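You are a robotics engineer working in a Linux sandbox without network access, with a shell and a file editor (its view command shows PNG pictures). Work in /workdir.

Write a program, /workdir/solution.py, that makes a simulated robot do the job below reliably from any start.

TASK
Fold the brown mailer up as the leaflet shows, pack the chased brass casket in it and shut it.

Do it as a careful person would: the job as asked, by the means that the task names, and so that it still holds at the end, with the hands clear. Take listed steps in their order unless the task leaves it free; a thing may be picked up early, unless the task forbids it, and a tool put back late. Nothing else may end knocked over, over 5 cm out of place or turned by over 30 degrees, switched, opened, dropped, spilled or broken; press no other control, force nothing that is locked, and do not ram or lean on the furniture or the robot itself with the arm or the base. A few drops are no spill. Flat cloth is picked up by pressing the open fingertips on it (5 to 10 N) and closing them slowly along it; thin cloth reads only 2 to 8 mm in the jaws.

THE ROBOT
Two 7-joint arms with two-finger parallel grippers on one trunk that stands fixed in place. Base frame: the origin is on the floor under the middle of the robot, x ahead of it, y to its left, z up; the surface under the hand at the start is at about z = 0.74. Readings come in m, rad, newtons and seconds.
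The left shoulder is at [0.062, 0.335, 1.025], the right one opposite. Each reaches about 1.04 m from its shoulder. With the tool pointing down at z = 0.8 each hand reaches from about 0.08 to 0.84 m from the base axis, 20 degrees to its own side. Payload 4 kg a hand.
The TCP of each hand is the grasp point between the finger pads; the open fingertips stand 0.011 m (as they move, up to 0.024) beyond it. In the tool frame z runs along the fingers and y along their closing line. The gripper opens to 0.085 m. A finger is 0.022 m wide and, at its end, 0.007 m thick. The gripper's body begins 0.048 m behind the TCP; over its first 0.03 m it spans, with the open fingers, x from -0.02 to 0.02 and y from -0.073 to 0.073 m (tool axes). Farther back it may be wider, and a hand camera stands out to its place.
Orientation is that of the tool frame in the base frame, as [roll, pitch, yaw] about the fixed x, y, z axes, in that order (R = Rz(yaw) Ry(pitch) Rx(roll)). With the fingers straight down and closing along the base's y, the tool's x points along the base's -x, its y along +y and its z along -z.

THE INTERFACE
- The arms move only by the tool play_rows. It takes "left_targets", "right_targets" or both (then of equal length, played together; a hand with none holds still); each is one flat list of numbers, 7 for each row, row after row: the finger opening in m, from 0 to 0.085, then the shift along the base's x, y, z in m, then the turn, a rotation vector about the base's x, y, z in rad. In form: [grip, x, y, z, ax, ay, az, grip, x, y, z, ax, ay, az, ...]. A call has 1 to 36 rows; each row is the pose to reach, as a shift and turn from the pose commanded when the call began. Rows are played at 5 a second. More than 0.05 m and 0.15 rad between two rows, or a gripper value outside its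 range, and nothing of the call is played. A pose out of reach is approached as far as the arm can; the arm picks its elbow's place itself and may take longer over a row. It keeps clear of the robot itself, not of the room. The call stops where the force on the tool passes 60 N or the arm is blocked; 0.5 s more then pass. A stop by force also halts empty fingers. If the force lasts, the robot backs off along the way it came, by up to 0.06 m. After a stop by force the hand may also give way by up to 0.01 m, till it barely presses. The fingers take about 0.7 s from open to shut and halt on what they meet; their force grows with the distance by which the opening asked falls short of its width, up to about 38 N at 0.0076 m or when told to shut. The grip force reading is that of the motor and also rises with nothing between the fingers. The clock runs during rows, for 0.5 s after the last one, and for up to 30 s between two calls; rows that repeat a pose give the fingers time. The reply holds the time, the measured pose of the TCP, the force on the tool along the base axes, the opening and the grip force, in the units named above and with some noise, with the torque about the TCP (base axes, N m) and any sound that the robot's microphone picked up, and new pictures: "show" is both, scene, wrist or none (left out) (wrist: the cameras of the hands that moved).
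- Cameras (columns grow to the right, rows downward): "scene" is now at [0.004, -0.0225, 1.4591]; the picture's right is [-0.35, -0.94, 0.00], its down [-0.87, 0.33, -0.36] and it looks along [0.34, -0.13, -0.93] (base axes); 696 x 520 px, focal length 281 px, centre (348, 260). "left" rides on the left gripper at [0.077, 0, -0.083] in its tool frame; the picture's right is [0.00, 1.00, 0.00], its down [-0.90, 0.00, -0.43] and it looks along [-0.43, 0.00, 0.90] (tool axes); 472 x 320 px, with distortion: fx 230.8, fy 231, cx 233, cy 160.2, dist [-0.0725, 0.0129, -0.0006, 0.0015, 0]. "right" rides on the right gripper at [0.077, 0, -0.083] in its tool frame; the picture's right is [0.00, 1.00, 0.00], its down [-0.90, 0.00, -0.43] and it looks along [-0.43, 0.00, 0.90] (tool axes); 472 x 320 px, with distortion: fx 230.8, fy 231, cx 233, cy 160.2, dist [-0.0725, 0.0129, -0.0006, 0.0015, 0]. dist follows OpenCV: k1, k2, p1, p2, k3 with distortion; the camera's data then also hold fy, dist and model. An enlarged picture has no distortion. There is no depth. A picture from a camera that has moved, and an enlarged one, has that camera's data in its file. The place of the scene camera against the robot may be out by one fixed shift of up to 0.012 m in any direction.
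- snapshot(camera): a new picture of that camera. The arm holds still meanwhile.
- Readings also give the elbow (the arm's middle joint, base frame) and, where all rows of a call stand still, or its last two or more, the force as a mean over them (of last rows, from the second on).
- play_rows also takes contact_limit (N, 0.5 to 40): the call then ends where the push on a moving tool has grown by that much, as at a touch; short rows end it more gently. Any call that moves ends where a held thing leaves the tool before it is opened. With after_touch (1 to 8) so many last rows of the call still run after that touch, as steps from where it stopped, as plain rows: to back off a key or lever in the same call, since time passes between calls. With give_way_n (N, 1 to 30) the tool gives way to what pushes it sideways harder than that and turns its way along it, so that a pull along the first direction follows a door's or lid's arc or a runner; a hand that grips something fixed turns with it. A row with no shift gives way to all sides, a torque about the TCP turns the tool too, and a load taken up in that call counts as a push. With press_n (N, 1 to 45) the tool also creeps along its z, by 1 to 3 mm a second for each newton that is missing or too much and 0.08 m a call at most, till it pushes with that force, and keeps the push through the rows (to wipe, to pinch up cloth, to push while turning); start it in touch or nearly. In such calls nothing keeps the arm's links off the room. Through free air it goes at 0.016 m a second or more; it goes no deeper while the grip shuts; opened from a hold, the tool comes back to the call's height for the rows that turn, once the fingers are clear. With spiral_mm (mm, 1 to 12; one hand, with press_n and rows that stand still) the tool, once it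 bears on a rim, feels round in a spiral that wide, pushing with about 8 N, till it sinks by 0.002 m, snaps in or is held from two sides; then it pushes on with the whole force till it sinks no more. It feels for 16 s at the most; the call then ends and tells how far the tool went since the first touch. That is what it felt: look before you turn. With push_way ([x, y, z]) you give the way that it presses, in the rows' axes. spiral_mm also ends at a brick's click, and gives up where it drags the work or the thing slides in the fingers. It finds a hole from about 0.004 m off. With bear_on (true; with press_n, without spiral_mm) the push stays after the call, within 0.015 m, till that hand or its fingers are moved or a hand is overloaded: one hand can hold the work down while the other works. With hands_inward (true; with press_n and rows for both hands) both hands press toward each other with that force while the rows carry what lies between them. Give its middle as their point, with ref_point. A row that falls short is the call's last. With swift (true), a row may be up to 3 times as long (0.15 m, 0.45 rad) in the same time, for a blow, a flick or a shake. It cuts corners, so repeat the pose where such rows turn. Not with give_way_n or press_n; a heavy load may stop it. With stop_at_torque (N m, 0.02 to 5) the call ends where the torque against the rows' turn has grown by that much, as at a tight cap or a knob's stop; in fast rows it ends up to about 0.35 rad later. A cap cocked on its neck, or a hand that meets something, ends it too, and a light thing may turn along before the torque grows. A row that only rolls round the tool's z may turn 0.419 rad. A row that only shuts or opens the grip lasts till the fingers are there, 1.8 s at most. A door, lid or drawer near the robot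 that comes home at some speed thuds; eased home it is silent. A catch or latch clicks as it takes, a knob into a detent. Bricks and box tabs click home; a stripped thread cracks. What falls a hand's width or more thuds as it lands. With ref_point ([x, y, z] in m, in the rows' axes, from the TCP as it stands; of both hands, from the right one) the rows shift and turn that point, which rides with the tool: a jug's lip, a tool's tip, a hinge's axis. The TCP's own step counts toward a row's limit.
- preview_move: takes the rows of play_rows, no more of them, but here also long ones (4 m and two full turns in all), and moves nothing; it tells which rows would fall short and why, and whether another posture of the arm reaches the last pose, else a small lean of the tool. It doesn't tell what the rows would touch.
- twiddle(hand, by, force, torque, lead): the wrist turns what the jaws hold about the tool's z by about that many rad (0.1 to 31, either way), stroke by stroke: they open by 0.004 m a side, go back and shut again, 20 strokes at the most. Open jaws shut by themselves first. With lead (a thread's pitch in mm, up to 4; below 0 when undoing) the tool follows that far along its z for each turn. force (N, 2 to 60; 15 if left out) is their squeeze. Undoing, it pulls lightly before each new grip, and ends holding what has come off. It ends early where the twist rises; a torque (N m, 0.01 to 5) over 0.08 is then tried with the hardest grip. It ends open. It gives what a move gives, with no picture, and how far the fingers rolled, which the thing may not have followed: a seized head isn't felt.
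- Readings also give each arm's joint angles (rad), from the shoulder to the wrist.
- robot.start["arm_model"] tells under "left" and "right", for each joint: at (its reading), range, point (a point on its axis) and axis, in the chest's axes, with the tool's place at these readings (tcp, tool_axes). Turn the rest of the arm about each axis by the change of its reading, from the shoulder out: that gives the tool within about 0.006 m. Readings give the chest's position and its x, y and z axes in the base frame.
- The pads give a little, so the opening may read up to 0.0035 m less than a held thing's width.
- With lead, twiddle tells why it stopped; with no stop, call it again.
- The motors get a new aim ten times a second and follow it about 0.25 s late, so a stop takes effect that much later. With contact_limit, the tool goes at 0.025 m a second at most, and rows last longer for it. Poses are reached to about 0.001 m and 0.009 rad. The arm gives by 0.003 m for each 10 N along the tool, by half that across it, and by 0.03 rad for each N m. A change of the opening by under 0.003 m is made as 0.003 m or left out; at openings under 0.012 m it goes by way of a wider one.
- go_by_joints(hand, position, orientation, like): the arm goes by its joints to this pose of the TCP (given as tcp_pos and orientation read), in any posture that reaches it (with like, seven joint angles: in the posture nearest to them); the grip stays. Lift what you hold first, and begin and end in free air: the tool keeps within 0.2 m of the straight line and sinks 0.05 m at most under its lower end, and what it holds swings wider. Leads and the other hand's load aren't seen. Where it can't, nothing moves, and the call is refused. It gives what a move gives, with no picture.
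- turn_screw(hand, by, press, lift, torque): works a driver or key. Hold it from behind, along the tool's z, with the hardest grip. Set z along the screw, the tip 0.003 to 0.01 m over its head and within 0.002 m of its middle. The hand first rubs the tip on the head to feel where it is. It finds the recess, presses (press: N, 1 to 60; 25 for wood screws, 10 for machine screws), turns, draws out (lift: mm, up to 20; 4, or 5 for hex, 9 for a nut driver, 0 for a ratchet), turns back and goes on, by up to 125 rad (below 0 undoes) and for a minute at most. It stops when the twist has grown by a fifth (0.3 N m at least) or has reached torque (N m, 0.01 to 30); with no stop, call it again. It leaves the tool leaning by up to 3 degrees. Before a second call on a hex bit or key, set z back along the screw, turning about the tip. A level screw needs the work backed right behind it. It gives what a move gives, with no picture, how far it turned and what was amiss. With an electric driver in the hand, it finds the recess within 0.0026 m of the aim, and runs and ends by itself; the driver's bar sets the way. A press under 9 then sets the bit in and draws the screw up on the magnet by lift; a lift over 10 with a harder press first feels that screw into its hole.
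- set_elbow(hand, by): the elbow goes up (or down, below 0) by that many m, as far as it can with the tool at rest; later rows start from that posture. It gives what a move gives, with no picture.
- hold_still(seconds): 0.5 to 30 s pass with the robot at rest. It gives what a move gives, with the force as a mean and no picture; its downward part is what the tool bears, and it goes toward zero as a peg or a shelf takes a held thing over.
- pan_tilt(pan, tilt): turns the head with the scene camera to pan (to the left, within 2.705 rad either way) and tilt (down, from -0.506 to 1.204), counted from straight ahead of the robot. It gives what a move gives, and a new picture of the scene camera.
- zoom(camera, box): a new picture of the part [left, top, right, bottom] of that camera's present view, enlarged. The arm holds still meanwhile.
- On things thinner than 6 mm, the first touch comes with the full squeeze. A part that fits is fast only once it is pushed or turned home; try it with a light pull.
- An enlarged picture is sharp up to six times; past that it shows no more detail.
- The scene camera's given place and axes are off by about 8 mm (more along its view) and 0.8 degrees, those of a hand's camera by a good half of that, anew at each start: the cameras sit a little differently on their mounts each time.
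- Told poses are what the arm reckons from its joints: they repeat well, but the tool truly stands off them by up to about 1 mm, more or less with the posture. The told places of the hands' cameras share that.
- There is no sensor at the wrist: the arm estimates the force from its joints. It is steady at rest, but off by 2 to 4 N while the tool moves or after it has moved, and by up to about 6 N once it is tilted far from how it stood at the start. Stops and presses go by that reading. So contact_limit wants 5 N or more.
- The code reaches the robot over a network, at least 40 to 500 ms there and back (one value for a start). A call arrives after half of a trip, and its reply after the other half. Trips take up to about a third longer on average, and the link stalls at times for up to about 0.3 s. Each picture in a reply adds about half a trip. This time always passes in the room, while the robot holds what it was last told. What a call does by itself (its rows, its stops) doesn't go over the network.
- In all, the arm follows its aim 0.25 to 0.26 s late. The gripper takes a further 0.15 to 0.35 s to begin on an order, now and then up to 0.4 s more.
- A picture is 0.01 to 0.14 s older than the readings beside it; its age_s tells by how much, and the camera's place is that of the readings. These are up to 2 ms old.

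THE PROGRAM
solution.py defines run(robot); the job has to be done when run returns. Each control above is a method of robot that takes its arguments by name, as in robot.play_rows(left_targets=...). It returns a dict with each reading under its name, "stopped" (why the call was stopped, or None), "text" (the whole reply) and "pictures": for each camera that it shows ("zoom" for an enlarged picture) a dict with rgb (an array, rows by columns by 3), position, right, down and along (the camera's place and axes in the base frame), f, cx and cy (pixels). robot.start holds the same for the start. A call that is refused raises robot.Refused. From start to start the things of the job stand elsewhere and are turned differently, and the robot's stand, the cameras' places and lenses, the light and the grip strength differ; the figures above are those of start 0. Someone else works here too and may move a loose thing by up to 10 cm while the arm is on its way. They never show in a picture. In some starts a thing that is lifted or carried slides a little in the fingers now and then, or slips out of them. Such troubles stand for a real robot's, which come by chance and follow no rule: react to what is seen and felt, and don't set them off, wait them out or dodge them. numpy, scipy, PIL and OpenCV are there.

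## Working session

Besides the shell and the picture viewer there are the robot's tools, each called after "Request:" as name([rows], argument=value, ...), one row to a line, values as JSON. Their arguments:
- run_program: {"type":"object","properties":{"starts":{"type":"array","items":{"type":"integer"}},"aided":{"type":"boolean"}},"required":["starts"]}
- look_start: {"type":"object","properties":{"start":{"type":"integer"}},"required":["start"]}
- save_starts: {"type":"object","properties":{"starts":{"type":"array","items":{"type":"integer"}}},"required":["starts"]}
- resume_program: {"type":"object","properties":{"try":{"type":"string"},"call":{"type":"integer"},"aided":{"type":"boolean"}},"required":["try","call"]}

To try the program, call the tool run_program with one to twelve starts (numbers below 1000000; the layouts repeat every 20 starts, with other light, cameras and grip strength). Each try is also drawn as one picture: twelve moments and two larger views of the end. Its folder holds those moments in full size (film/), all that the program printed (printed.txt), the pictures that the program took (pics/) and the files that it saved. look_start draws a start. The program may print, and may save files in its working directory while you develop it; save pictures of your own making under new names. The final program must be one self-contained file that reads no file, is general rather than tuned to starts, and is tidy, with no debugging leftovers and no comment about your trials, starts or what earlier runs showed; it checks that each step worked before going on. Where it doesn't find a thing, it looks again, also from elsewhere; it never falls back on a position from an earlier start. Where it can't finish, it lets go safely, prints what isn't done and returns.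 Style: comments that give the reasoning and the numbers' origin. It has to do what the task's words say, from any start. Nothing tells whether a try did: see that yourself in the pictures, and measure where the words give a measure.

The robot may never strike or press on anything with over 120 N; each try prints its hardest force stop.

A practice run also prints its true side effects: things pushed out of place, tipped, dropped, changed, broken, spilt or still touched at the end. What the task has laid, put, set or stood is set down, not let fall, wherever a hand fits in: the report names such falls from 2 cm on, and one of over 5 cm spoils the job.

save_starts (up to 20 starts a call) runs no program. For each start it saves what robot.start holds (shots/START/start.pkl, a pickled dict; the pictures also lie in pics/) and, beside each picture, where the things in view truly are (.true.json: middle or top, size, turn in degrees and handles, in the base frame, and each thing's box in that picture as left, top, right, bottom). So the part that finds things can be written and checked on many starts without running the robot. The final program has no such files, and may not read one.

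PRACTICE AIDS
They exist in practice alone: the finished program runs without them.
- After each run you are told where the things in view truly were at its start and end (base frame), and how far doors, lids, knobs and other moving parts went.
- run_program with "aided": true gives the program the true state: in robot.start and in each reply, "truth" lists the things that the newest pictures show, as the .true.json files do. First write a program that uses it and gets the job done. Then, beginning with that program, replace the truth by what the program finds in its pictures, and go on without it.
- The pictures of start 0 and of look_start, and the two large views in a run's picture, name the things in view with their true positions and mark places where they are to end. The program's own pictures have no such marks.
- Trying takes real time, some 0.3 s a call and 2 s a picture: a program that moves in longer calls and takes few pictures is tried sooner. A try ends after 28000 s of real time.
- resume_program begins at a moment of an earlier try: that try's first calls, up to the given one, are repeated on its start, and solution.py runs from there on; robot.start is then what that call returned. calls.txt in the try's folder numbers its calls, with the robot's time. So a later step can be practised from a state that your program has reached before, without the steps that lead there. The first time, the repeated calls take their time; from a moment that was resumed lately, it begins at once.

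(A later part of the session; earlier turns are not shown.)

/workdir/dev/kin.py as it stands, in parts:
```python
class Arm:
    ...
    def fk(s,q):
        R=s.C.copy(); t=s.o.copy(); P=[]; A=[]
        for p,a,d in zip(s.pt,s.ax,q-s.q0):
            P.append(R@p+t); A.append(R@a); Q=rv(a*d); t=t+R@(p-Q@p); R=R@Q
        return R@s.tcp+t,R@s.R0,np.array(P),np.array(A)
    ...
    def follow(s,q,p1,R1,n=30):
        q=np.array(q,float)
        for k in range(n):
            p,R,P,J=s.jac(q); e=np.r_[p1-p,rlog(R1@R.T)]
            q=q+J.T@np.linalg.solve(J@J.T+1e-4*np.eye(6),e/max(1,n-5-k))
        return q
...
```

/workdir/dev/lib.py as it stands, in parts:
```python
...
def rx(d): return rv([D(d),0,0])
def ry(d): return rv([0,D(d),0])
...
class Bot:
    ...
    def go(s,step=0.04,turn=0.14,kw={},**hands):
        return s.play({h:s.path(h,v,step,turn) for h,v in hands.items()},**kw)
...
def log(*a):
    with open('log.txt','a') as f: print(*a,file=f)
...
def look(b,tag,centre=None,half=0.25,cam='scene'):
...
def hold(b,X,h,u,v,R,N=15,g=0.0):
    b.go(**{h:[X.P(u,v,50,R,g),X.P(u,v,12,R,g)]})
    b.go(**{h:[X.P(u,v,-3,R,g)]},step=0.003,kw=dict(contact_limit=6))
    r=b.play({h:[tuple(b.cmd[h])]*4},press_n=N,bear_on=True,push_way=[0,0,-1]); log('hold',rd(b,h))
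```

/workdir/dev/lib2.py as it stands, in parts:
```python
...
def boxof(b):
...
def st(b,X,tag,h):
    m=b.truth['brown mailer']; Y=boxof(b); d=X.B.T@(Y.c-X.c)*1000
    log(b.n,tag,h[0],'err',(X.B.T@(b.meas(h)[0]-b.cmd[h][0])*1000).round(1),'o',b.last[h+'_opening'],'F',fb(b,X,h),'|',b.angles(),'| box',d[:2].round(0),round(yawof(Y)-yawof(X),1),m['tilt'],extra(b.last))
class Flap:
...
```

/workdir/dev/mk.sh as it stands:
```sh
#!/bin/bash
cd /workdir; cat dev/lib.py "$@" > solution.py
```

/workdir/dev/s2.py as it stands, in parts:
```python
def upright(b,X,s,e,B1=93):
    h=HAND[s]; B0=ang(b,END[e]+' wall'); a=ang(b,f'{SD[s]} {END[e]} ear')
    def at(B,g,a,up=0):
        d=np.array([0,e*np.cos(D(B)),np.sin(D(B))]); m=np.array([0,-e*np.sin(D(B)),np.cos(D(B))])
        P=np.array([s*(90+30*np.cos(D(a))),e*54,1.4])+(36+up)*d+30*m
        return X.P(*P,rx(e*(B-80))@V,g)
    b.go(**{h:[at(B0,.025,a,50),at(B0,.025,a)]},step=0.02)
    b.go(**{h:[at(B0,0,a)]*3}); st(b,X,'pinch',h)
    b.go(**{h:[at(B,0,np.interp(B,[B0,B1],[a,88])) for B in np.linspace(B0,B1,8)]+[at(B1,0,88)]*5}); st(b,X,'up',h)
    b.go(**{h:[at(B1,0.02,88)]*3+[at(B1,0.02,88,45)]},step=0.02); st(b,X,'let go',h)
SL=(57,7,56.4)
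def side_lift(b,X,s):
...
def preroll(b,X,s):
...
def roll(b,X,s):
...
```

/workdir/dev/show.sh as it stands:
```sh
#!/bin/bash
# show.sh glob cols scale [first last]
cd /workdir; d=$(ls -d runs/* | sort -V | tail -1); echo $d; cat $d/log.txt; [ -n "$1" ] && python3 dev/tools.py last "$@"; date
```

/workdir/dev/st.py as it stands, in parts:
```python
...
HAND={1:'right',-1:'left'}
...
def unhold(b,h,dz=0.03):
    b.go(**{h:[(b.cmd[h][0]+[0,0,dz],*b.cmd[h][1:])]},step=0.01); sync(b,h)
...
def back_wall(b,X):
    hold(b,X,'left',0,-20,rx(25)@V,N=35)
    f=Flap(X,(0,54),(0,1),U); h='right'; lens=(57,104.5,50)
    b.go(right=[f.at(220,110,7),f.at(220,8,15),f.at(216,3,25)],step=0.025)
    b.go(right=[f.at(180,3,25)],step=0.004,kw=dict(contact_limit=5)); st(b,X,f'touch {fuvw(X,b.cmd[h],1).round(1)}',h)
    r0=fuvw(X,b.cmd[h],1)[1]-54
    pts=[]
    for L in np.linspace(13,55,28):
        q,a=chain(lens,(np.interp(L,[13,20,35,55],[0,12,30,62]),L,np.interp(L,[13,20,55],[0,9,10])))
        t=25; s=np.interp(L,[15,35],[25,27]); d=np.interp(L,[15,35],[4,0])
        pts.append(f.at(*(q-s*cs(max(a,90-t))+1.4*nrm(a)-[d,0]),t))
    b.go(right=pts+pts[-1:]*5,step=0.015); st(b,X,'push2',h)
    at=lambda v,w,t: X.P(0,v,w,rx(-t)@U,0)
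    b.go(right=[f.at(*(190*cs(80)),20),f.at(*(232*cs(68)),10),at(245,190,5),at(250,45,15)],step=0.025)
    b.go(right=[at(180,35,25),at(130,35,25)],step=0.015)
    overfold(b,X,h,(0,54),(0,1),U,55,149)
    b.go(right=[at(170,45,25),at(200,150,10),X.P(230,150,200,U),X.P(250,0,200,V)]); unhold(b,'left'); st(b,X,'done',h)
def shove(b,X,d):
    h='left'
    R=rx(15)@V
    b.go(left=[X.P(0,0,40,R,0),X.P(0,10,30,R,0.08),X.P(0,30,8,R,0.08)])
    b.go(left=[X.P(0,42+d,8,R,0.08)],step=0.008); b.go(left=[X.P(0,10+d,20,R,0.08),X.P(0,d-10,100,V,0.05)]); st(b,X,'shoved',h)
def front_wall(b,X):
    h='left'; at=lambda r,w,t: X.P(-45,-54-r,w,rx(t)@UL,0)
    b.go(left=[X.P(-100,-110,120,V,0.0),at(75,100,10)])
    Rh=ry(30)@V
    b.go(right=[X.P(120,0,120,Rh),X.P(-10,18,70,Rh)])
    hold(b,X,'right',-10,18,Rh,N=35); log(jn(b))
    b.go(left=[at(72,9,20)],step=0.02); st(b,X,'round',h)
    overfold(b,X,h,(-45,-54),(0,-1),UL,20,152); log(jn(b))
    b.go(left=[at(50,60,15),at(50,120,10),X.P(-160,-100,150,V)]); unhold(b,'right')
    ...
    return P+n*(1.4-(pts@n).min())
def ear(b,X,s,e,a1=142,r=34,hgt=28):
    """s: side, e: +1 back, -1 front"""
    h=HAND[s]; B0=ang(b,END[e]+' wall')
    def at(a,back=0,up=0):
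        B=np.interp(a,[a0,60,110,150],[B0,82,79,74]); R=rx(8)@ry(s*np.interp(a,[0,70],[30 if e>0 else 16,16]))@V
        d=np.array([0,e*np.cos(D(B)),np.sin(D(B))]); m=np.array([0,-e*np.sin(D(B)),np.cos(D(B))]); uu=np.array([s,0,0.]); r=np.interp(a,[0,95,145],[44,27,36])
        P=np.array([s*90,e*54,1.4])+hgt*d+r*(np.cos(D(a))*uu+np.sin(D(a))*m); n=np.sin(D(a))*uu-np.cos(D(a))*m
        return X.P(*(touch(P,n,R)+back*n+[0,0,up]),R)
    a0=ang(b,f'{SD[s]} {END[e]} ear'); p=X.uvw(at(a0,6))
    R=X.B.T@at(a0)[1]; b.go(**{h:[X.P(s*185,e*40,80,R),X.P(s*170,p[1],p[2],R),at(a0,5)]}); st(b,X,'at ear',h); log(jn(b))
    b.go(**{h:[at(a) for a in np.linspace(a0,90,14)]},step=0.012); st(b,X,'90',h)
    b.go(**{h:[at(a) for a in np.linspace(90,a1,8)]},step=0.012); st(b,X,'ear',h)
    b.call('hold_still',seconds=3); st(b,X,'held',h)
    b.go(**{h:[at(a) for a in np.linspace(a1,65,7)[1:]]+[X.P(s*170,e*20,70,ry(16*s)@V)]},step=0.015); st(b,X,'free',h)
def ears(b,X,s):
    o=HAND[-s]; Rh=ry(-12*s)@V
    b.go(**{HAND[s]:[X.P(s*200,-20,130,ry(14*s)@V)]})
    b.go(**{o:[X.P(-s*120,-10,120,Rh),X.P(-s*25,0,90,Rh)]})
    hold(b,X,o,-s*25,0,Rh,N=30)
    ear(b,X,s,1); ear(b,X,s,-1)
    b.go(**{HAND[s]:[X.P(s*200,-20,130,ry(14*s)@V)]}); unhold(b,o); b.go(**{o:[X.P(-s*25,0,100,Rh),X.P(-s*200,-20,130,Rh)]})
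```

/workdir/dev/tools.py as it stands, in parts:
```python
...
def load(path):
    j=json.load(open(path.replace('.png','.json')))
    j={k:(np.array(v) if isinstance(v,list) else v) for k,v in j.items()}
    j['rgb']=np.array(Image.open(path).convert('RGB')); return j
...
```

```bash
cd /workdir; dev/show.sh | grep -v 'OFF' | sed 's/^JL.*eL/eL/; s/JR.*//' | cut -c1-180
```

```text
runs/033_start0
2 begin FW=16 L=6 TF=1 [0.346, -0.131, 0.742] -89.0 0
hold l p[ 0.3162 -0.1308  0.7683] F[-6.2 10.6 36.3] o0.0
7 touch [  0.2 257.5   5. ] r err [0. 0. 0.] o 0.0504 F [-0.3  0.3  1.4] | FW=16 L=7 TF=1 | box [ 1. -0.] -0.0 0 stopped in row 6 (right hand): the force on the tool changed by as 
9 push2 r err [-0.1  0.6 -0.9] o 0.0504 F [0.4 0.2 1.6] | BW=88 FW=16 L=20 TF=2 | box [1. 0.] 0.0 0 
12 over r err [-0.   6.7  5.6] o 0.0 F [ 3.3  8.9 14.9] | BW=138 FW=16 LBE=-5 L=-30 RBE=-5 | box [1. 0.] 0.0 0 
15 reach r err [-0.2 11.4  4.9] o 0.0 F [ 0.4 16.2 11.7] | BW=150 FW=16 LBE=-38 L=-47 RBE=-38 | box [1. 0.] 0.0 0 
16 held r err [-0.1 10.3  3.6] o 0.0 F [ 1.  14.8  8.7] | BW=151 FW=16 LBE=-47 L=-50 RBE=-47 | box [ 1. -0.] 0.2 0 
17 free r err [-0.4  0.4 -1.8] o 0.0 F [ 0.3 -1.2  1.2] | BW=100 FW=16 LBE=-24 L=-22 RBE=-24 | box [ 1. -0.] 0.3 0 
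19 done r err [-0.1  0.7 -1.6] o 0.0 F [ 0.   0.  -0.3] | BW=87 FW=16 LBE=-24 L=-22 RBE=-24 | box [ 1. -0.] 0.1 0 
22 shoved l err [0.1 0.1 0.3] o 0.0501 F [ 0.8  1.  -1. ] | BW=77 FW=16 LBE=-24 L=-23 RBE=-24 | box [-0. 89.] -0.2 0 
23 shoved BW=77 FW=16 LBE=-24 L=-23 RBE=-24 [0.435, -0.131, 0.741] -90.0 0
CALL 23
hold r p[ 0.4524 -0.1322  0.7637] F[-7.6 -5.  35.4] o0.0
eL[0.18 0.14 1.38] 
29 round l err [ 0.   0.7 -0.2] o 0.0 F [-0.8  0.3  0.9] | BW=77 FW=16 LBE=-24 L=-23 RBE=-24 | box [-0.  0.] -0.0 0 
30 over l err [ 1.2 -2.3  4.7] o 0.0 F [-1.3 -7.8  9.9] | BW=77 FW=142 LBE=-24 LFE=-14 L=-23 RBE=-24 RFE=-14 | box [0. 3.] -0.6 0 
33 reach l err [5.3 0.1 6. ] o 0.0 F [ 4.2 -4.2 10.2] | BW=77 FW=150 LBE=-24 LFE=-42 L=-23 RBE=-24 RFE=-42 | box [0. 3.] -0.7 0 
34 held l err [5.2 0.4 5.4] o 0.0 F [ 4.3 -3.9  9.6] | BW=77 FW=151 LBE=-24 LFE=-45 L=-23 RBE=-24 RFE=-45 | box [0. 4.] -0.5 0 
35 free l err [0.2 0.7 0. ] o 0.0 F [-0.4  1.8  0.3] | BW=77 FW=90 LBE=-24 LFE=-23 L=-23 RBE=-24 RFE=-23 | box [0. 4.] -0.6 0 
eL[0.13 0.07 1.35] 
38 front BW=77 FW=90 LBE=-24 LFE=-23 L=-23 RBE=-24 RFE=-23 [0.437, -0.131, 0.741] -90.0 0
CALL 38
hold r p[ 0.4366 -0.161   0.7659] F[-5.4 -3.4 29.8] o0.0
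   STOP 45 stopped in row 4 (left hand): the arm was blocked; the commanded pose is now the measured 
45 at ear l err [0. 0. 0.] o 0.0 F [-0.2 -0.3  0. ] | BW=77 FW=90 LBE=-24 L=-23 RBE=-24 RFE=-23 | box [0. 0.] 0.0 0 the left upper arm leant on something, up to 24 N | stops so far
eL[0.32 0.39 1.35] 
46 90 l err [ 0.3 -0.   0.2] o 0.0 F [0.1 0.2 0. ] | BW=58 FW=90 LBE=-9 LFE=-23 L=-24 RBE=-9 RFE=-23 | box [2. 3.] -5.0 0 stops so far: 1
47 ear l err [-0.4  0.3 -0.2] o 0.0 F [ 0.1 -0.1 -0.3] | BW=58 FW=90 LBE=-9 LFE=-23 L=-24 RBE=-9 RFE=-23 | box [2. 3.] -5.0 0 stops so far: 1
48 held l err [-0.4  0.2 -0.3] o 0.0 F [ 0.1 -0.2 -0.3] | BW=58 FW=90 LBE=-9 LFE=-23 L=-24 RBE=-9 RFE=-23 | box [2. 3.] -5.0 0 stops so far: 1
49 free l err [-0.8  0.4  0.8] o 0.0 F [ 1.5  0.2 -0.2] | BW=58 FW=90 LBE=-9 LFE=-23 L=-24 RBE=-9 RFE=-23 | box [2. 3.] -5.0 0 stops so far: 1
50 at ear l err [-0.4  0.3  0.3] o 0.0 F [-0.5 -0.4 -0.3] | BW=58 FW=90 LFE=-23 L=-24 RBE=-9 RFE=-23 | box [2. 3.] -5.0 0 stops so far: 1
eL[0.26 0.2  1.37] 
51 90 l err [-2.6  0.4  0. ] o 0.0 F [-3.8 -0.3 -1.2] | BW=62 FW=92 LBE=-12 LFE=86 L=-24 RBE=-10 RFE=-23 | box [3. 3.] -4.8 0 stops so far: 1
52 ear l err [-2.   0.5  0.8] o 0.0 F [-3.7  0.7 -0.9] | BW=66 FW=92 LBE=-13 LFE=96 L=-24 RBE=-13 RFE=-23 | box [27.  6.] -0.6 0 stops so far: 1
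53 held l err [-1.7  0.4  0.8] o 0.0 F [-3.8  0.7 -0.4] | BW=66 FW=92 LBE=-13 LFE=95 L=-24 RBE=-13 RFE=-23 | box [27.  6.] -0.4 0 stops so far: 1
54 free l err [-0.4 -0.2  0.8] o 0.0 F [ 1.  -0.  -0.6] | BW=66 FW=90 LBE=-13 LFE=53 L=-24 RBE=-13 RFE=-23 | box [27.  6.] -0.4 0 stops so far: 1
58 left ears FW=90 LBE=-13 LFE=53 RBE=-13 RFE=-23 [0.443, -0.157, 0.742] -90.0 0
hold l p[ 0.4437 -0.1271  0.766 ] F[-5.8  9.1 29.3] o0.0
64 at ear r err [-0.3  0.2  0.6] o 0.0 F [-0.3 -0.7  0.2] | BW=66 FW=90 LBE=-13 LFE=53 L=-24 RBE=-13 | box [1. 1.] -0.0 0 stops so far: 1
eL[0.36 0.16 1.27] 
65 90 r err [-0.3  0.7  0.4] o 0.0 F [ 2.4  0.  -1.1] | BW=80 FW=90 LBE=-14 LFE=53 L=-24 RBE=97 RFE=-23 | box [1. 1.] -0.1 0 stops so far: 1
66 ear r err [-0.4 -0.   0.5] o 0.0 F [ 1.4 -1.2 -1.1] | BW=71 FW=90 LBE=-14 LFE=53 L=-24 RBE=137 RFE=-23 | box [1. 1.] -0.1 0 stops so far: 1
67 held r err [-0.1  0.5  0. ] o 0.0 F [ 1.5 -1.2 -0.3] | BW=70 FW=90 LBE=-14 LFE=53 L=-24 RBE=136 RFE=-23 | box [1. 1.] -0.1 0 stops so far: 1
68 free r err [-0.5  0.6  0.3] o 0.0 F [-0.   0.3 -1.3] | BW=68 FW=90 LBE=-14 LFE=53 L=-24 RBE=77 RFE=-23 | box [1. 1.] -0.1 0 stops so far: 1
69 at ear r err [-0.6 -0.3  0.2] o 0.0 F [ 1.2 -0.7  0. ] | BW=68 FW=90 LBE=-14 LFE=53 L=-24 RBE=77 RFE=-23 | box [1. 1.] -0.0 0 stops so far: 1
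eL[0.36 0.16 1.27] 
70 90 r err [0.6 0.2 0.1] o 0.0 F [ 4.3  0.6 -1.4] | BW=68 FW=89 LBE=-14 LFE=53 L=-24 RBE=77 RFE=100 | box [1. 1.] -0.0 0 stops so far: 1
71 ear r err [-0.2  0.8  0. ] o 0.0 F [ 2.1  0.3 -0.4] | BW=68 FW=80 LBE=-14 LFE=53 L=-24 RBE=77 RFE=147 | box [1. 1.] 0.0 0 stops so far: 1
72 held r err [-0.1  0.8  0.2] o 0.0 F [ 2.2  0.2 -0.2] | BW=68 FW=80 LBE=-14 LFE=53 L=-24 RBE=77 RFE=146 | box [1. 1.] 0.0 0 stops so far: 1
73 free r err [-0.7  0.7  0.2] o 0.0 F [-1.6 -1.1 -0.7] | BW=68 FW=78 LBE=-14 LFE=53 L=-24 RBE=77 RFE=83 | box [1. 1.] 0.0 0 stops so far: 1
77 right ears FW=78 LBE=-14 LFE=53 RBE=77 RFE=83 [0.444, -0.158, 0.741] -90.0 0
CALL 77
hold l p[ 0.4448 -0.1221  0.766 ] F[-7.9  9.7 30.5] o0.0
83 pinch r err [-2.3  0.1  0.5] o 0.0032 F [-1.8 -0.7  0.8] | BW=67 FW=78 LBE=-14 LFE=53 L=-24 RBE=89 RFE=83 | box [3. 1.] -0.6 0 stops so far: 1
84 up r err [2.2 1.7 0.1] o 0.0032 F [5.1 2.  0.6] | BW=92 FW=78 LBE=-14 LFE=53 L=-24 RBE=90 RFE=83 | box [3. 2.] -0.0 0 stops so far: 1
85 let go r err [-0.5 -0.1  0. ] o 0.02 F [ 0.2 -0.5 -0.6] | BW=73 FW=78 LBE=-14 LFE=53 L=-24 RBE=78 RFE=83 | box [3. 2.] -0.0 0 stops so far: 1
87 pinch r err [-0.5  0.6 -0.4] o 0.0029 F [ 1.6 -0.2 -1.2] | BW=73 FW=77 LBE=-14 LFE=53 L=-24 RBE=77 RFE=90 | box [3. 2.] -0.1 0 stops so far: 1
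88 up r err [ 1.8 -0.2  0.3] o 0.0032 F [ 6.6 -0.3  1.7] | BW=73 FW=92 LBE=-14 LFE=53 L=-24 RBE=77 RFE=91 | box [3. 2.] -0.2 0 stops so far: 1
89 let go r err [-0.9 -0.5  0.1] o 0.02 F [-0.6 -0.9 -1.6] | BW=73 FW=90 LBE=-14 LFE=53 L=-24 RBE=77 RFE=83 | box [3. 2.] -0.2 0 stops so far: 1
CALL 89
93 in w0=0.6 r err [4.8 0.7 1.2] o 0.0512 F [9.6 0.3 2.8] | BW=73 FW=90 LBE=-14 LFE=53 L=-24 RBE=77 RFE=83 | box [4. 2.] -0.1 0 stops so far: 1
94 arc r err [3.3 0.5 0.7] o 0.0508 F [6.3 0.5 0.3] | BW=73 FW=90 LBE=-14 LFE=53 L=-24 RBE=77 RFE=83 RIW=13 ROW=1 RWT=13 | box [4. 2.] -0.1 0 stops so far: 1
95 arc r err [0.  0.3 0.2] o 0.0501 F [ 0.9  0.2 -2.2] | BW=73 FW=90 LBE=-14 LFE=53 L=-24 RBE=77 RFE=83 RIW=-2 RWT=10 | box [4. 2.] -0.1 0 stops so far: 1
96 held r err [0.3 0.3 0.2] o 0.0501 F [ 0.9  0.1 -2.3] | BW=73 FW=90 LBE=-14 LFE=53 L=-24 RBE=77 RFE=83 RIW=-2 RWT=10 | box [4. 2.] -0.1 0 stops so far: 1
97 free r err [0.1 0.3 0. ] o 0.0501 F [ 0.2 -0.5  1.1] | BW=73 FW=90 LBE=-14 LFE=53 L=-24 RBE=77 RFE=83 RIW=-2 RWT=10 | box [4. 2.] -0.1 0 stops so far: 1
98 under r err [6.7 0.2 0.8] o 0.0512 F [10.5 -0.4  1.9] | BW=73 FW=90 LBE=-14 LFE=53 L=-24 RBE=77 RFE=83 RWT=11 | box [4. 2.] -0.1 0 stops so far: 1
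99 raised r err [-0.1  0.2  0.1] o 0.0501 F [1.8 0.2 0.3] | BW=73 FW=90 LBE=-14 LFE=53 L=-24 RBE=77 RFE=83 RIW=13 ROW=17 RWT=44 | box [4. 2.] -0.3 0 stops so far: 1
100 pinched r err [-1.3 -0.2  0.1] o 0.0032 F [-3.3  0.1  0.2] | BW=73 FW=90 LBE=-14 LFE=53 L=-24 RBE=77 RFE=83 RIW=13 ROW=18 RWT=43 | box [4. 2.] -0.3 0 stops so far: 1
101 root r err [-1.1  0.2 -3.6] o 0.0032 F [-4.2  1.7 -9.8] | BW=73 FW=88 LBE=-14 LFE=53 L=-24 RBE=77 RFE=86 RIW=6 ROW=58 RWT=25 | box [6. 2.] -0.3 0 stops so far: 1
102 root r err [6.1 0.6 0.5] o 0.0032 F [11.   1.6 -7.7] | BW=76 FW=87 LBE=-14 LFE=53 LOW=3 L=-24 RBE=91 RFE=94 RIW=-3 ROW=91 RWT=18 | box [6. 2.] -0.2 3 stops so far: 1
103 held r err [5.6 0.7 0.7] o 0.0032 F [10.   1.2 -8.5] | BW=76 FW=87 LBE=-13 LFE=53 LOW=3 L=-24 RBE=92 RFE=97 RIW=-3 ROW=91 RWT=19 | box [6. 3.] -0.5 3 stops so far: 1
105 let go r err [-0.3 -0.4  0. ] o 0.03 F [ 1.2 -0.9 -1.1] | BW=75 FW=87 LBE=-14 LFE=53 L=-24 RBE=78 RFE=84 RIW=1 ROW=49 RWT=21 | box [6. 3.] -0.1 0 stops so far: 1
106 lifted BW=75 FW=87 LBE=-14 LFE=53 L=-24 RBE=78 RFE=84 RIW=1 ROW=49 RWT=21 [0.447, -0.163, 0.741] -91.0 0
CALL 106
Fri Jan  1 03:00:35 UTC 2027
```

```bash
cd /workdir
grep -h '^JL' runs/033_start0/log.txt runs/028_start0/log.txt | cut -c1-140
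cat > /tmp/k.py <<'E'
import pickle,re
exec(open('/workdir/dev/lib.py').read()); exec(open('/workdir/dev/kin.py').read())
s=pickle.load(open('/workdir/shots/0/start.pkl','rb')); A=Arm(s,'left')
print(A.fk(np.array(s['left_joint angles']))[0],s['left_tcp_pos'])
Q=[np.array(re.match(r'JL\[(.*?)\]',l).group(1).split(),float) for f in('033','028') for l in open(f'/workdir/runs/{f}_start0/log.txt') if l.startswith('JL')]
for a,b in zip(Q,Q[1:]):
    p,R,P,_=A.fk(b); q=A.follow(a,p,R,60); print('true',b,P[3].round(2),'pred',q.round(2),A.fk(q)[2][3].round(2))
E
python3 /tmp/k.py
```

```text
JL[ 1.04  0.57 -0.15  1.74  0.34  0.8   0.17] eL[0.18 0.14 1.38] JR[-0.48  1.02 -0.9   2.02  0.66  0.34  2.44] eR[ 0.37 -0.5   1.25]
JL[ 1.33  0.7   0.17  1.86  0.64  0.52 -0.19] eL[0.13 0.07 1.35] JR[-0.48  1.02 -0.9   2.01  0.66  0.34  2.44] eR[ 0.37 -0.5   1.25]
JL[-0.21  0.71 -0.83  1.96  0.36  0.37  2.45] eL[0.32 0.39 1.35] JR[-0.24  0.83 -0.76  2.03  0.77  0.49  2.14] eR[ 0.36 -0.41  1.31]
JL[ 0.6   0.59 -0.25  2.17  0.39  0.1   1.99] eL[0.26 0.2  1.37] JR[-0.24  0.83 -0.76  2.03  0.77  0.49  2.14] eR[ 0.36 -0.41  1.31]
JL[ 0.53  0.96 -0.48  1.46  0.4   0.67  2.06] eL[0.36 0.16 1.27] JR[-0.91  1.22 -1.16  1.81  0.86  0.7   2.7 ] eR[ 0.29 -0.65  1.17]
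JL[ 0.53  0.96 -0.48  1.46  0.4   0.66  2.06] eL[0.36 0.16 1.27] JR[-0.75  0.66 -0.82  2.46  1.21  0.18  2.04] eR[ 0.24 -0.51  1.36]
JL[ 0.45  0.94 -0.56  1.56  0.52  0.64  1.96] eL[0.37 0.19 1.28] JR[-0.67  0.95 -0.92  1.89  0.72  0.54  2.6 ] eR[ 0.32 -0.55  1.27]
JL[ 0.45  0.94 -0.56  1.55  0.52  0.64  1.96] eL[0.37 0.19 1.28] JR[-0.79  0.78 -0.94  2.31  0.7   0.39  2.5 ] eR[ 0.26 -0.54  1.33]
JL[ 0.2   0.86 -0.55  1.67  0.6   0.51  2.08] eL[0.37 0.27 1.3 ] JR[-0.26  0.86 -0.79  2.    0.77  0.53  2.2 ] eR[ 0.36 -0.42  1.3 ]
JL[ 0.38  0.69 -0.52  2.06  0.5   0.31  1.86] eL[0.31 0.24 1.35] JR[-0.26  0.86 -0.78  2.    0.78  0.52  2.2 ] eR[ 0.36 -0.42  1.3 ]
[0.538  0.0717 1.0567] [0.5385, 0.0717, 1.0566]
true [ 1.33  0.7   0.17  1.86  0.64  0.52 -0.19] [0.13 0.07 1.35] pred [ 1.32  0.7   0.16  1.86  0.65  0.52 -0.2 ] [0.13 0.07 1.35]
true [-0.21  0.71 -0.83  1.96  0.36  0.37  2.45] [0.32 0.39 1.35] pred [ 0.54  0.54  0.27  1.99  2.1  -0.63  0.58] [0.25 0.22 1.38]
true [ 0.6   0.59 -0.25  2.17  0.39  0.1   1.99] [0.26 0.2  1.38] pred [ 0.6   0.59 -0.24  2.17  0.35  0.1   2.03] [0.25 0.2  1.38]
true [ 0.53  0.96 -0.48  1.46  0.4   0.67  2.06] [0.36 0.16 1.27] pred [ 0.56  0.95 -0.42  1.46  0.32  0.66  2.12] [0.35 0.15 1.27]
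true [ 0.53  0.96 -0.48  1.46  0.4   0.66  2.06] [0.36 0.16 1.27] pred [ 0.53  0.96 -0.48  1.46  0.4   0.66  2.06] [0.36 0.16 1.27]
true [ 0.45  0.94 -0.56  1.56  0.52  0.64  1.96] [0.37 0.19 1.28] pred [ 0.5   0.92 -0.47  1.56  0.4   0.61  2.05] [0.35 0.18 1.28]
true [ 0.45  0.94 -0.56  1.55  0.52  0.64  1.96] [0.37 0.19 1.28] pred [ 0.45  0.94 -0.56  1.55  0.52  0.64  1.96] [0.37 0.19 1.28]
true [ 0.2   0.86 -0.55  1.67  0.6   0.51  2.08] [0.37 0.27 1.3 ] pred [ 0.2   0.86 -0.54  1.67  0.59  0.51  2.09] [0.37 0.27 1.3 ]
true [ 0.38  0.69 -0.52  2.06  0.5   0.31  1.86] [0.31 0.24 1.35] pred [ 0.37  0.69 -0.54  2.06  0.53  0.32  1.83] [0.31 0.24 1.35]
```

```bash
cd /workdir
cat > dev/r.py <<'E'
def run(robot):
    b=Bot(robot); look(b,'begin',centre=[0.44,-0.13,0.74]); X=boxof(b)
    preroll(b,X,1); X=boxof(b); log('CALL',b.n)
    roll(b,X,1); look(b,'rolled'); log('CALL',b.n)
E
sed -i "s/'| box',d\[:2\].round(0),round(yawof(Y)-yawof(X),1),m\['tilt'\],extra(b.last))/'| box',d[:2].round(0),round(yawof(Y)-yawof(X),1),m['tilt'],extra(b.last).replace('stops so far','ssf'))/" dev/lib2.py
dev/mk.sh dev/lib2.py dev/kin.py dev/st.py dev/s2.py dev/r.py; tail -1 runs/033_start0/calls.txt
```

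```text
145 335.4 s zoom
```

Request:
resume_program(try="033_start0", call=145, aided=true)

```text
start 0: the program ran to its end; ended at 375 s after 25 calls; force stops 0; side effects: mailer is still touched; picture: runs/034_start0/film.png
truly, at the start (base frame, m): brown mailer middle [0.385, -0.175, 0.741], turned -42.0 degrees; chased brass casket middle [0.482, 0.148, 0.756], turned -176.0 degrees; brown mailer inside top [0.387, -0.172, 0.743], turned -42.0 degrees; brown mailer right inner wall middle [0.522, -0.299, 0.741], turned to 0.0 degrees (shut 90.0, open 0.0); brown mailer right wall top middle [0.499, -0.278, 0.741], turned to 0.0 degrees (shut 90.0, open 0.0); brown mailer right outer wall middle [0.475, -0.256, 0.741], turned to -0.0 degrees (shut 90.0, open 0.0); brown mailer right front ear middle [0.415, -0.311, 0.741], turned to -0.0 degrees (shut 90.0, open 0.0); brown mailer right back ear middle [0.523, -0.19, 0.741], turned to 0.0 degrees (shut 90.0, open 0.0); brown mailer right lid wing middle [0.571, -0.122, 0.741], turned to 0.0 degrees (shut 90.0, open 0.0); brown mailer tuck flap middle [0.546, 0.004, 0.741], turned to -0.0 degrees (shut 90.0, open 0.0); brown mailer front wall middle [0.33, -0.236, 0.741], turned to 0.0 degrees (shut 90.0, open 0.0); brown mailer back wall middle [0.44, -0.113, 0.741], turned to -0.0 degrees (shut 90.0, open 0.0); brown mailer left lid wing middle [0.418, 0.016, 0.741], turned to 0.0 degrees (shut 90.0, open 0.0); brown mailer lid middle [0.494, -0.053, 0.741], turned to -0.0 degrees (shut 90.0, open 0.0); leaflet middle [0.798, -0.084, 0.873], turned -101.0 degrees; brown mailer left back ear middle [0.355, -0.038, 0.741], turned to 0.0 degrees (shut 90.0, open 0.0)
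truly, at the end (base frame, m): brown mailer middle [0.447, -0.164, 0.741], turned -91.0 degrees; chased brass casket middle [0.482, 0.148, 0.756], turned -176.0 degrees; brown mailer inside top [0.451, -0.164, 0.743], turned -91.0 degrees; brown mailer right inner wall middle [0.446, -0.27, 0.807], turned to 68.6 degrees (shut 90.0, open 0.0); brown mailer front wall middle [0.391, -0.164, 0.77], turned to 85.4 degrees (shut 90.0, open 0.0); brown mailer back wall middle [0.509, -0.165, 0.769], turned to 74.0 degrees (shut 90.0, open 0.0); brown mailer left front ear middle [0.411, -0.06, 0.77], turned to 53.1 degrees (shut 90.0, open 0.0); brown mailer right wall top middle [0.446, -0.294, 0.79], turned to 30.7 degrees (shut 90.0, open 0.0); brown mailer left outer wall middle [0.448, -0.042, 0.742], turned to 0.7 degrees (shut 90.0, open 0.0); brown mailer right back ear middle [0.485, -0.26, 0.774], turned to 77.5 degrees (shut 90.0, open 0.0); brown mailer right front ear middle [0.413, -0.257, 0.77], turned to 83.3 degrees (shut 90.0, open 0.0); brown mailer left back ear middle [0.515, -0.052, 0.766], turned to -13.9 degrees (shut 90.0, open 0.0); brown mailer right outer wall middle [0.446, -0.276, 0.764], turned to 51.6 degrees (shut 90.0, open 0.0); brown mailer right lid wing middle [0.55, -0.268, 0.837], turned to -0.2 degrees (shut 90.0, open 0.0); brown mailer left wall top middle [0.449, -0.011, 0.742], turned to 0.1 degrees (shut 90.0, open 0.0); brown mailer lid middle [0.55, -0.166, 0.836], turned to -24.2 degrees (shut 90.0, open 0.0)
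truly, parts that move: brown mailer right inner wall turns from 90 (shut) to 0 (open) degrees: 0 at the start, -3.4 to 118 on the way, 68.6 at the end; brown mailer right wall top turns from 90 (shut) to 0 (open) degrees: 0 at the start, 0 to 61.7 on the way, 30.7 at the end; brown mailer right outer wall turns from 90 (shut) to 0 (open) degrees: -0 at the start, -0 to 90.7 on the way, 51.6 at the end; brown mailer right front ear turns from 90 (shut) to 0 (open) degrees: -0 at the start, -44.8 to 146.6 on the way, 83.3 at the end; brown mailer right back ear turns from 90 (shut) to 0 (open) degrees: 0 at the start, -46.6 to 136.7 on the way, 77.5 at the end; brown mailer right lid wing turns from 90 (shut) to 0 (open) degrees: 0 at the start, -0.2 to 0 on the way, -0.2 at the end; brown mailer tuck flap turns from 90 (shut) to 0 (open) degrees: -0 at the start, -0 to 2 on the way, -0 at the end; brown mailer front wall turns from 90 (shut) to 0 (open) degrees: 0 at the start, 0 to 150.9 on the way, 85.4 at the end
```

```bash
cd /workdir; dev/show.sh '*right' 4 1.0 | grep -v OFF | sed 's/LBE=[-0-9]* LFE=[-0-9]* //' | cut -c1-230
```

```text
runs/034_start0
2 begin BW=75 FW=87 L=-24 RBE=78 RFE=84 RIW=1 ROW=49 RWT=21 [0.447, -0.163, 0.741] -91.0 0
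3 behind r err [ 0.2 -0.2 -0.6] o 0.0 F [ 0.3 -1.1  0.8] | BW=75 FW=87 L=-24 RBE=78 RFE=84 RIW=1 ROW=49 RWT=21 | box [0. 0.] 0.0 0 ssf: 1
4 pre [ 88. 115.  38.] r err [-0.   0.2 -0.2] o 0.0 F [ 0.9 -1.  -0.6] | BW=73 FW=86 L=-24 RBE=88 RFE=89 RIW=3 ROW=85 RWT=27 | box [0. 0.] 0.0 0 ssf: 1
5 pre [ 91. 160.  40.] r err [-0.3  0.3 -0.4] o 0.0 F [ 2.  -0.2  1.7] | BW=73 FW=86 L=-24 RBE=96 RFE=90 RIW=13 ROW=90 RWT=54 | box [0. 0.] 0.0 0 ssf: 1
6 pre [ 91. 200.  44.] r err [-0.5  0.6  0.3] o 0.0 F [ 0.6 -0.2  3.5] | BW=73 FW=86 L=-24 RBE=99 RFE=90 RIW=43 ROW=90 RWT=62 | box [0. 0.] 0.0 0 ssf: 1
7 pre [ 90. 228.  48.] r err [-1.6  0.8  0.9] o 0.0 F [-1.4 -0.6  4.9] | BW=73 FW=86 L=-24 RBE=94 RFE=90 RIW=87 ROW=90 RWT=49 | box [0. 0.] 0.0 0 ssf: 1
8 held r err [-0.7  0.3 -0.7] o 0.0 F [-2.6 -0.4  1.6] | BW=73 FW=86 L=-24 RBE=89 RFE=89 RIW=90 ROW=88 RWT=48 | box [0. 0.] 0.0 0 ssf: 1
9 free r err [-0.4  0.3 -0.3] o 0.0 F [-1.7 -0.3 -0.6] | BW=73 FW=86 L=-24 RBE=77 RFE=83 RIW=50 ROW=49 RWT=31 | box [0. 0.] 0.0 0 ssf: 1
CALL 9
10 behind r err [-0.8  0.4 -0.5] o 0.0556 F [-0.7 -1.5  0.7] | BW=73 FW=86 L=-24 RBE=77 RFE=83 RIW=50 ROW=49 RWT=31 | box [0. 0.] 0.0 0 ssf: 1
11 die [ 65. 165.] g=0.0592 r err [-0.1  0.3 -0.6] o 0.0608 F [ 0.8 -0.8  1.3] | BW=72 FW=86 L=-24 RBE=79 RFE=85 RIW=63 ROW=63 RWT=39 | box [ 0. -0.] 0.0 0 ssf: 1
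12 die [ 80. 185.] g=0.0566 r err [-0.1  0.5 -0.6] o 0.058 F [ 0.1 -0.8  1.7] | BW=71 FW=85 L=-24 RBE=85 RFE=88 RIW=66 ROW=78 RWT=40 | box [ 0. -0.] 0.0 0 ssf: 1
13 die [ 88. 200.] g=0.0549 r err [ 0.4  0.5 -0.4] o 0.0553 F [ 0.  -0.4  0. ] | BW=71 FW=85 L=-24 RBE=88 RFE=89 RIW=70 ROW=86 RWT=43 | box [ 0. -0.] 0.0 0 ssf: 1
15 die [ 89. 220.] g=0.0439 r err [ 0.1  0.5 -0. ] o 0.0432 F [ 2.6 -0.9  3.9] | BW=71 FW=85 L=-24 RBE=93 RFE=89 RIW=84 ROW=90 RWT=47 | box [ 0. -0.] 0.0 0 ssf: 1
16 die [ 89. 240.] g=0.0302 r err [-0.8  0.4  2.1] o 0.0328 F [-0.5 -2.1  8.2] | BW=71 FW=85 L=-24 RBE=89 RFE=89 RIW=106 ROW=89 RWT=39 | box [ 0. -0.] 0.0 0 ssf: 1
18 die [ 89. 258.] g=0.0176 r err [-4.   0.6  3. ] o 0.0264 F [-5.6 -2.1  6.6] | BW=72 FW=85 L=-24 RBE=89 RFE=90 RIW=115 ROW=90 RWT=38 | box [ 0. -0.] 0.0 0 ssf: 1
19 die [ 89. 268.] g=0.0112 r err [-6.5  0.6  2.8] o 0.0241 F [-9.  -3.5  7.1] | BW=72 FW=85 L=-24 RBE=89 RFE=90 RIW=116 ROW=90 RWT=41 | box [ 0. -0.] 0.0 0 ssf: 1
20 pinch r err [-6.1  0.7  3. ] o 0.0241 F [-8.8 -3.4  7.6] | BW=73 FW=85 L=-24 RBE=89 RFE=90 RIW=116 ROW=90 RWT=42 | box [ 0. -0.] 0.0 0 ssf: 1
CALL 21
22 down r err [-3.7  0.5  7.8] o 0.0192 F [-4.5 -6.4 19.8] | BW=74 FW=85 L=-24 RBE=90 RFE=90 RIW=118 ROW=90 RWT=47 | box [ 0. -0.] 0.0 0 ssf: 1
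23 let go r err [-0.5  0.1 -0.4] o 0.03 F [ 0.2 -0.3 -0.7] | BW=74 FW=85 L=-24 RBE=78 RFE=83 RIW=69 ROW=52 RWT=31 | box [1. 0.] -0.0 0 ssf: 1
25 rolled BW=74 FW=85 L=-24 RBE=78 RFE=83 RIW=69 ROW=52 RWT=31 [0.447, -0.164, 0.741] -91.0 0
CALL 25
/workdir/runs/034_start0 4
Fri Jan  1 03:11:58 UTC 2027
```

View /workdir/pics/m.png

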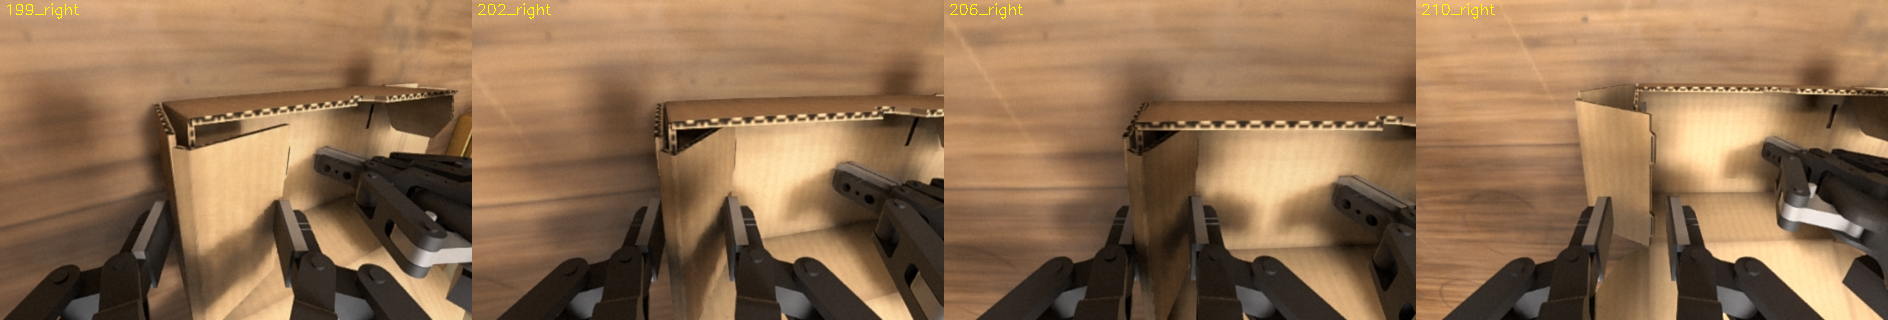

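```bash
cd /workdir
python3 - <<'E'
s=open('dev/st.py').read()
s=s.replace("U,55,149)","U,55,143)").replace("UL,20,152)","UL,20,148)")
s=s.replace("R=rx(8)@ry(s*np.interp(a,[0,70],[30 if e>0 else 16,16]))@V","R=rx(8)@ry(s*16)@V")
s=s.replace("[B0,82,79,74]","[B0,B0*.3+57,76,70]").replace("def ear(b,X,s,e,a1=142","def ear(b,X,s,e,a1=144")
s=s.replace("hold(b,X,o,-s*25,0,Rh,N=30)","hold(b,X,o,-s*25,0,Rh,N=38)").replace("ear(b,X,s,1); ear(b,X,s,-1)\n    b.go(**{HAND[s]:[X.P(s*200,-20,130,ry(14*s)@V)]}); unhold(b,o); b.go(**{o:[X.P(-s*25,0,100,Rh),X.P(-s*200,-20,130,Rh)]})","ear(b,X,s,1); ear(b,boxof(b),s,-1)\n    b.go(**{HAND[s]:[X.P(s*170,-20,130,ry(10*s)@V)]})\n    if s<0: unhold(b,o); b.go(**{o:[X.P(-s*25,0,100,Rh),X.P(-s*200,-20,130,Rh)]})")
s=s.replace("b.go(**{HAND[s]:[X.P(s*200,-20,130,ry(14*s)@V)]})","b.go(**{HAND[s]:[X.P(s*170,-20,130,ry(10*s)@V)]})").replace("X.P(s*185,e*40,80,R),X.P(s*170,p[1],p[2],R)","X.P(s*172,e*40,80,R),X.P(s*165,p[1],p[2],R)")
open('dev/st.py','w').write(s)
s=open('dev/s2.py').read()
s=s.replace("def upright(b,X,s,e,B1=93):","def upright(b,X,s,e,B1=93,keep=False):").replace("    b.go(**{h:[at(B1,0.02,88)]*3","    if keep: return lambda: b.go(**{h:[at(B1,0.02,88)]*3+[at(B1,0.02,88,45)]},step=0.02)\n    b.go(**{h:[at(B1,0.02,88)]*3")
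open('dev/s2.py','w').write(s)
E
cat > dev/r.py <<'E'
def run(robot):
    b=Bot(robot); look(b,'begin',centre=[0.4,-0.13,0.74]); X=boxof(b)
    back_wall(b,X); X=boxof(b)
    shove(b,X,90); look(b,'shoved'); X=boxof(b); log('CALL',b.n)
    front_wall(b,X); look(b,'front'); X=boxof(b); log('CALL',b.n)
    b.go(right=[X.P(10,0,110,ry(20)@V)])
    ears(b,X,-1); look(b,'left ears'); X=boxof(b)
    ears(b,X,1); look(b,'right ears'); X=boxof(b); log('CALL',b.n)
    upright(b,X,1,-1); X=boxof(b)
    side_lift(b,X,1); look(b,'lifted'); X=boxof(b); log('CALL',b.n)
    unhold(b,'left'); b.go(left=[X.P(-30,0,100,V,0.025)])
    done=upright(b,X,-1,1,91,True); X=boxof(b); log('CALL',b.n)
    preroll(b,X,1); X=boxof(b); log('CALL',b.n)
    roll(b,X,1); look(b,'rolled'); done(); look(b,'free'); log('CALL',b.n)
E
dev/mk.sh dev/lib2.py dev/kin.py dev/st.py dev/s2.py dev/r.py
```

```text
(no output)
```

Request:
resume_program(try="027_start0", call=39, aided=true)

```text
start 0: the program ran to its end; ended at 360 s after 126 calls; force stops 0; side effects: none; picture: runs/035_start0/film.png
truly, at the start (base frame, m): brown mailer middle [0.385, -0.175, 0.741], turned -42.0 degrees; chased brass casket middle [0.482, 0.148, 0.756], turned -176.0 degrees; brown mailer inside top [0.387, -0.172, 0.743], turned -42.0 degrees; brown mailer right inner wall middle [0.522, -0.299, 0.741], turned to 0.0 degrees (shut 90.0, open 0.0); brown mailer right wall top middle [0.499, -0.278, 0.741], turned to 0.0 degrees (shut 90.0, open 0.0); brown mailer right outer wall middle [0.475, -0.256, 0.741], turned to -0.0 degrees (shut 90.0, open 0.0); brown mailer right front ear middle [0.415, -0.311, 0.741], turned to -0.0 degrees (shut 90.0, open 0.0); brown mailer right back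 ear middle [0.523, -0.19, 0.741], turned to 0.0 degrees (shut 90.0, open 0.0); brown mailer right lid wing middle [0.571, -0.122, 0.741], turned to 0.0 degrees (shut 90.0, open 0.0); brown mailer tuck flap middle [0.546, 0.004, 0.741], turned to -0.0 degrees (shut 90.0, open 0.0); brown mailer front wall middle [0.33, -0.236, 0.741], turned to 0.0 degrees (shut 90.0, open 0.0); brown mailer back wall middle [0.44, -0.113, 0.741], turned to -0.0 degrees (shut 90.0, open 0.0); brown mailer left lid wing middle [0.418, 0.016, 0.741], turned to 0.0 degrees (shut 90.0, open 0.0); brown mailer lid middle [0.494, -0.053, 0.741], turned to -0.0 degrees (shut 90.0, open 0.0); leaflet middle [0.798, -0.084, 0.873], turned -101.0 degrees; brown mailer left back ear middle [0.355, -0.038, 0.741], turned to 0.0 degrees (shut 90.0, open 0.0)
truly, at the end (base frame, m): brown mailer middle [0.446, -0.136, 0.741], turned -85.0 degrees; chased brass casket middle [0.482, 0.148, 0.756], turned -176.0 degrees; brown mailer inside top [0.45, -0.135, 0.743], turned -85.0 degrees; brown mailer left lid wing middle [0.505, -0.028, 0.85], turned to -1.4 degrees (shut 90.0, open 0.0); brown mailer right wall top middle [0.454, -0.225, 0.8], turned to 72.8 degrees (shut 90.0, open 0.0); brown mailer right lid wing middle [0.522, -0.232, 0.85], turned to -1.5 degrees (shut 90.0, open 0.0); brown mailer left back ear middle [0.469, -0.04, 0.768], turned to 80.5 degrees (shut 90.0, open 0.0); brown mailer right inner wall middle [0.454, -0.222, 0.772], turned to 106.1 degrees (shut 90.0, open 0.0); brown mailer left front ear middle [0.405, -0.046, 0.771], turned to 81.7 degrees (shut 90.0, open 0.0); brown mailer right outer wall middle [0.454, -0.229, 0.77], turned to 89.8 degrees (shut 90.0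, open 0.0); brown mailer right front ear middle [0.42, -0.228, 0.771], turned to 89.5 degrees (shut 90.0, open 0.0); brown mailer right back ear middle [0.484, -0.223, 0.768], turned to 89.5 degrees (shut 90.0, open 0.0); brown mailer lid middle [0.513, -0.13, 0.849], turned to -16.1 degrees (shut 90.0, open 0.0); brown mailer left outer wall middle [0.436, -0.014, 0.742], turned to 0.2 degrees (shut 90.0, open 0.0); brown mailer left wall top middle [0.433, 0.018, 0.742], turned to 0.1 degrees (shut 90.0, open 0.0); brown mailer back wall middle [0.5, -0.131, 0.77], turned to 90.8 degrees (shut 90.0, open 0.0)
truly, parts that move: brown mailer right inner wall turns from 90 (shut) to 0 (open) degrees: 0 at the start, -1.6 to 110.1 on the way, 106.1 at the end; brown mailer right wall top turns from 90 (shut) to 0 (open) degrees: 0 at the start, 0 to 88.9 on the way, 72.8 at the end; brown mailer right outer wall turns from 90 (shut) to 0 (open) degrees: -0 at the start, -0 to 91.5 on the way, 89.8 at the end; brown mailer right front ear turns from 90 (shut) to 0 (open) degrees: -0 at the start, -21.1 to 146.1 on the way, 89.5 at the end; brown mailer right back ear turns from 90 (shut) to 0 (open) degrees: 0 at the start, -17.2 to 141 on the way, 89.5 at the end; brown mailer right lid wing turns from 90 (shut) to 0 (open) degrees: 0 at the start, -1.6 to 0 on the way, -1.5 at the end; brown mailer tuck flap turns from 90 (shut) to 0 (open) degrees: -0 at the start, -0 to 2 on the way, -0 at the end; brown mailer front wall turns from 90 (shut) to 0 (open) degrees: 0 at the start, 0 to 143.9 on the way, 83.6 at the end
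```

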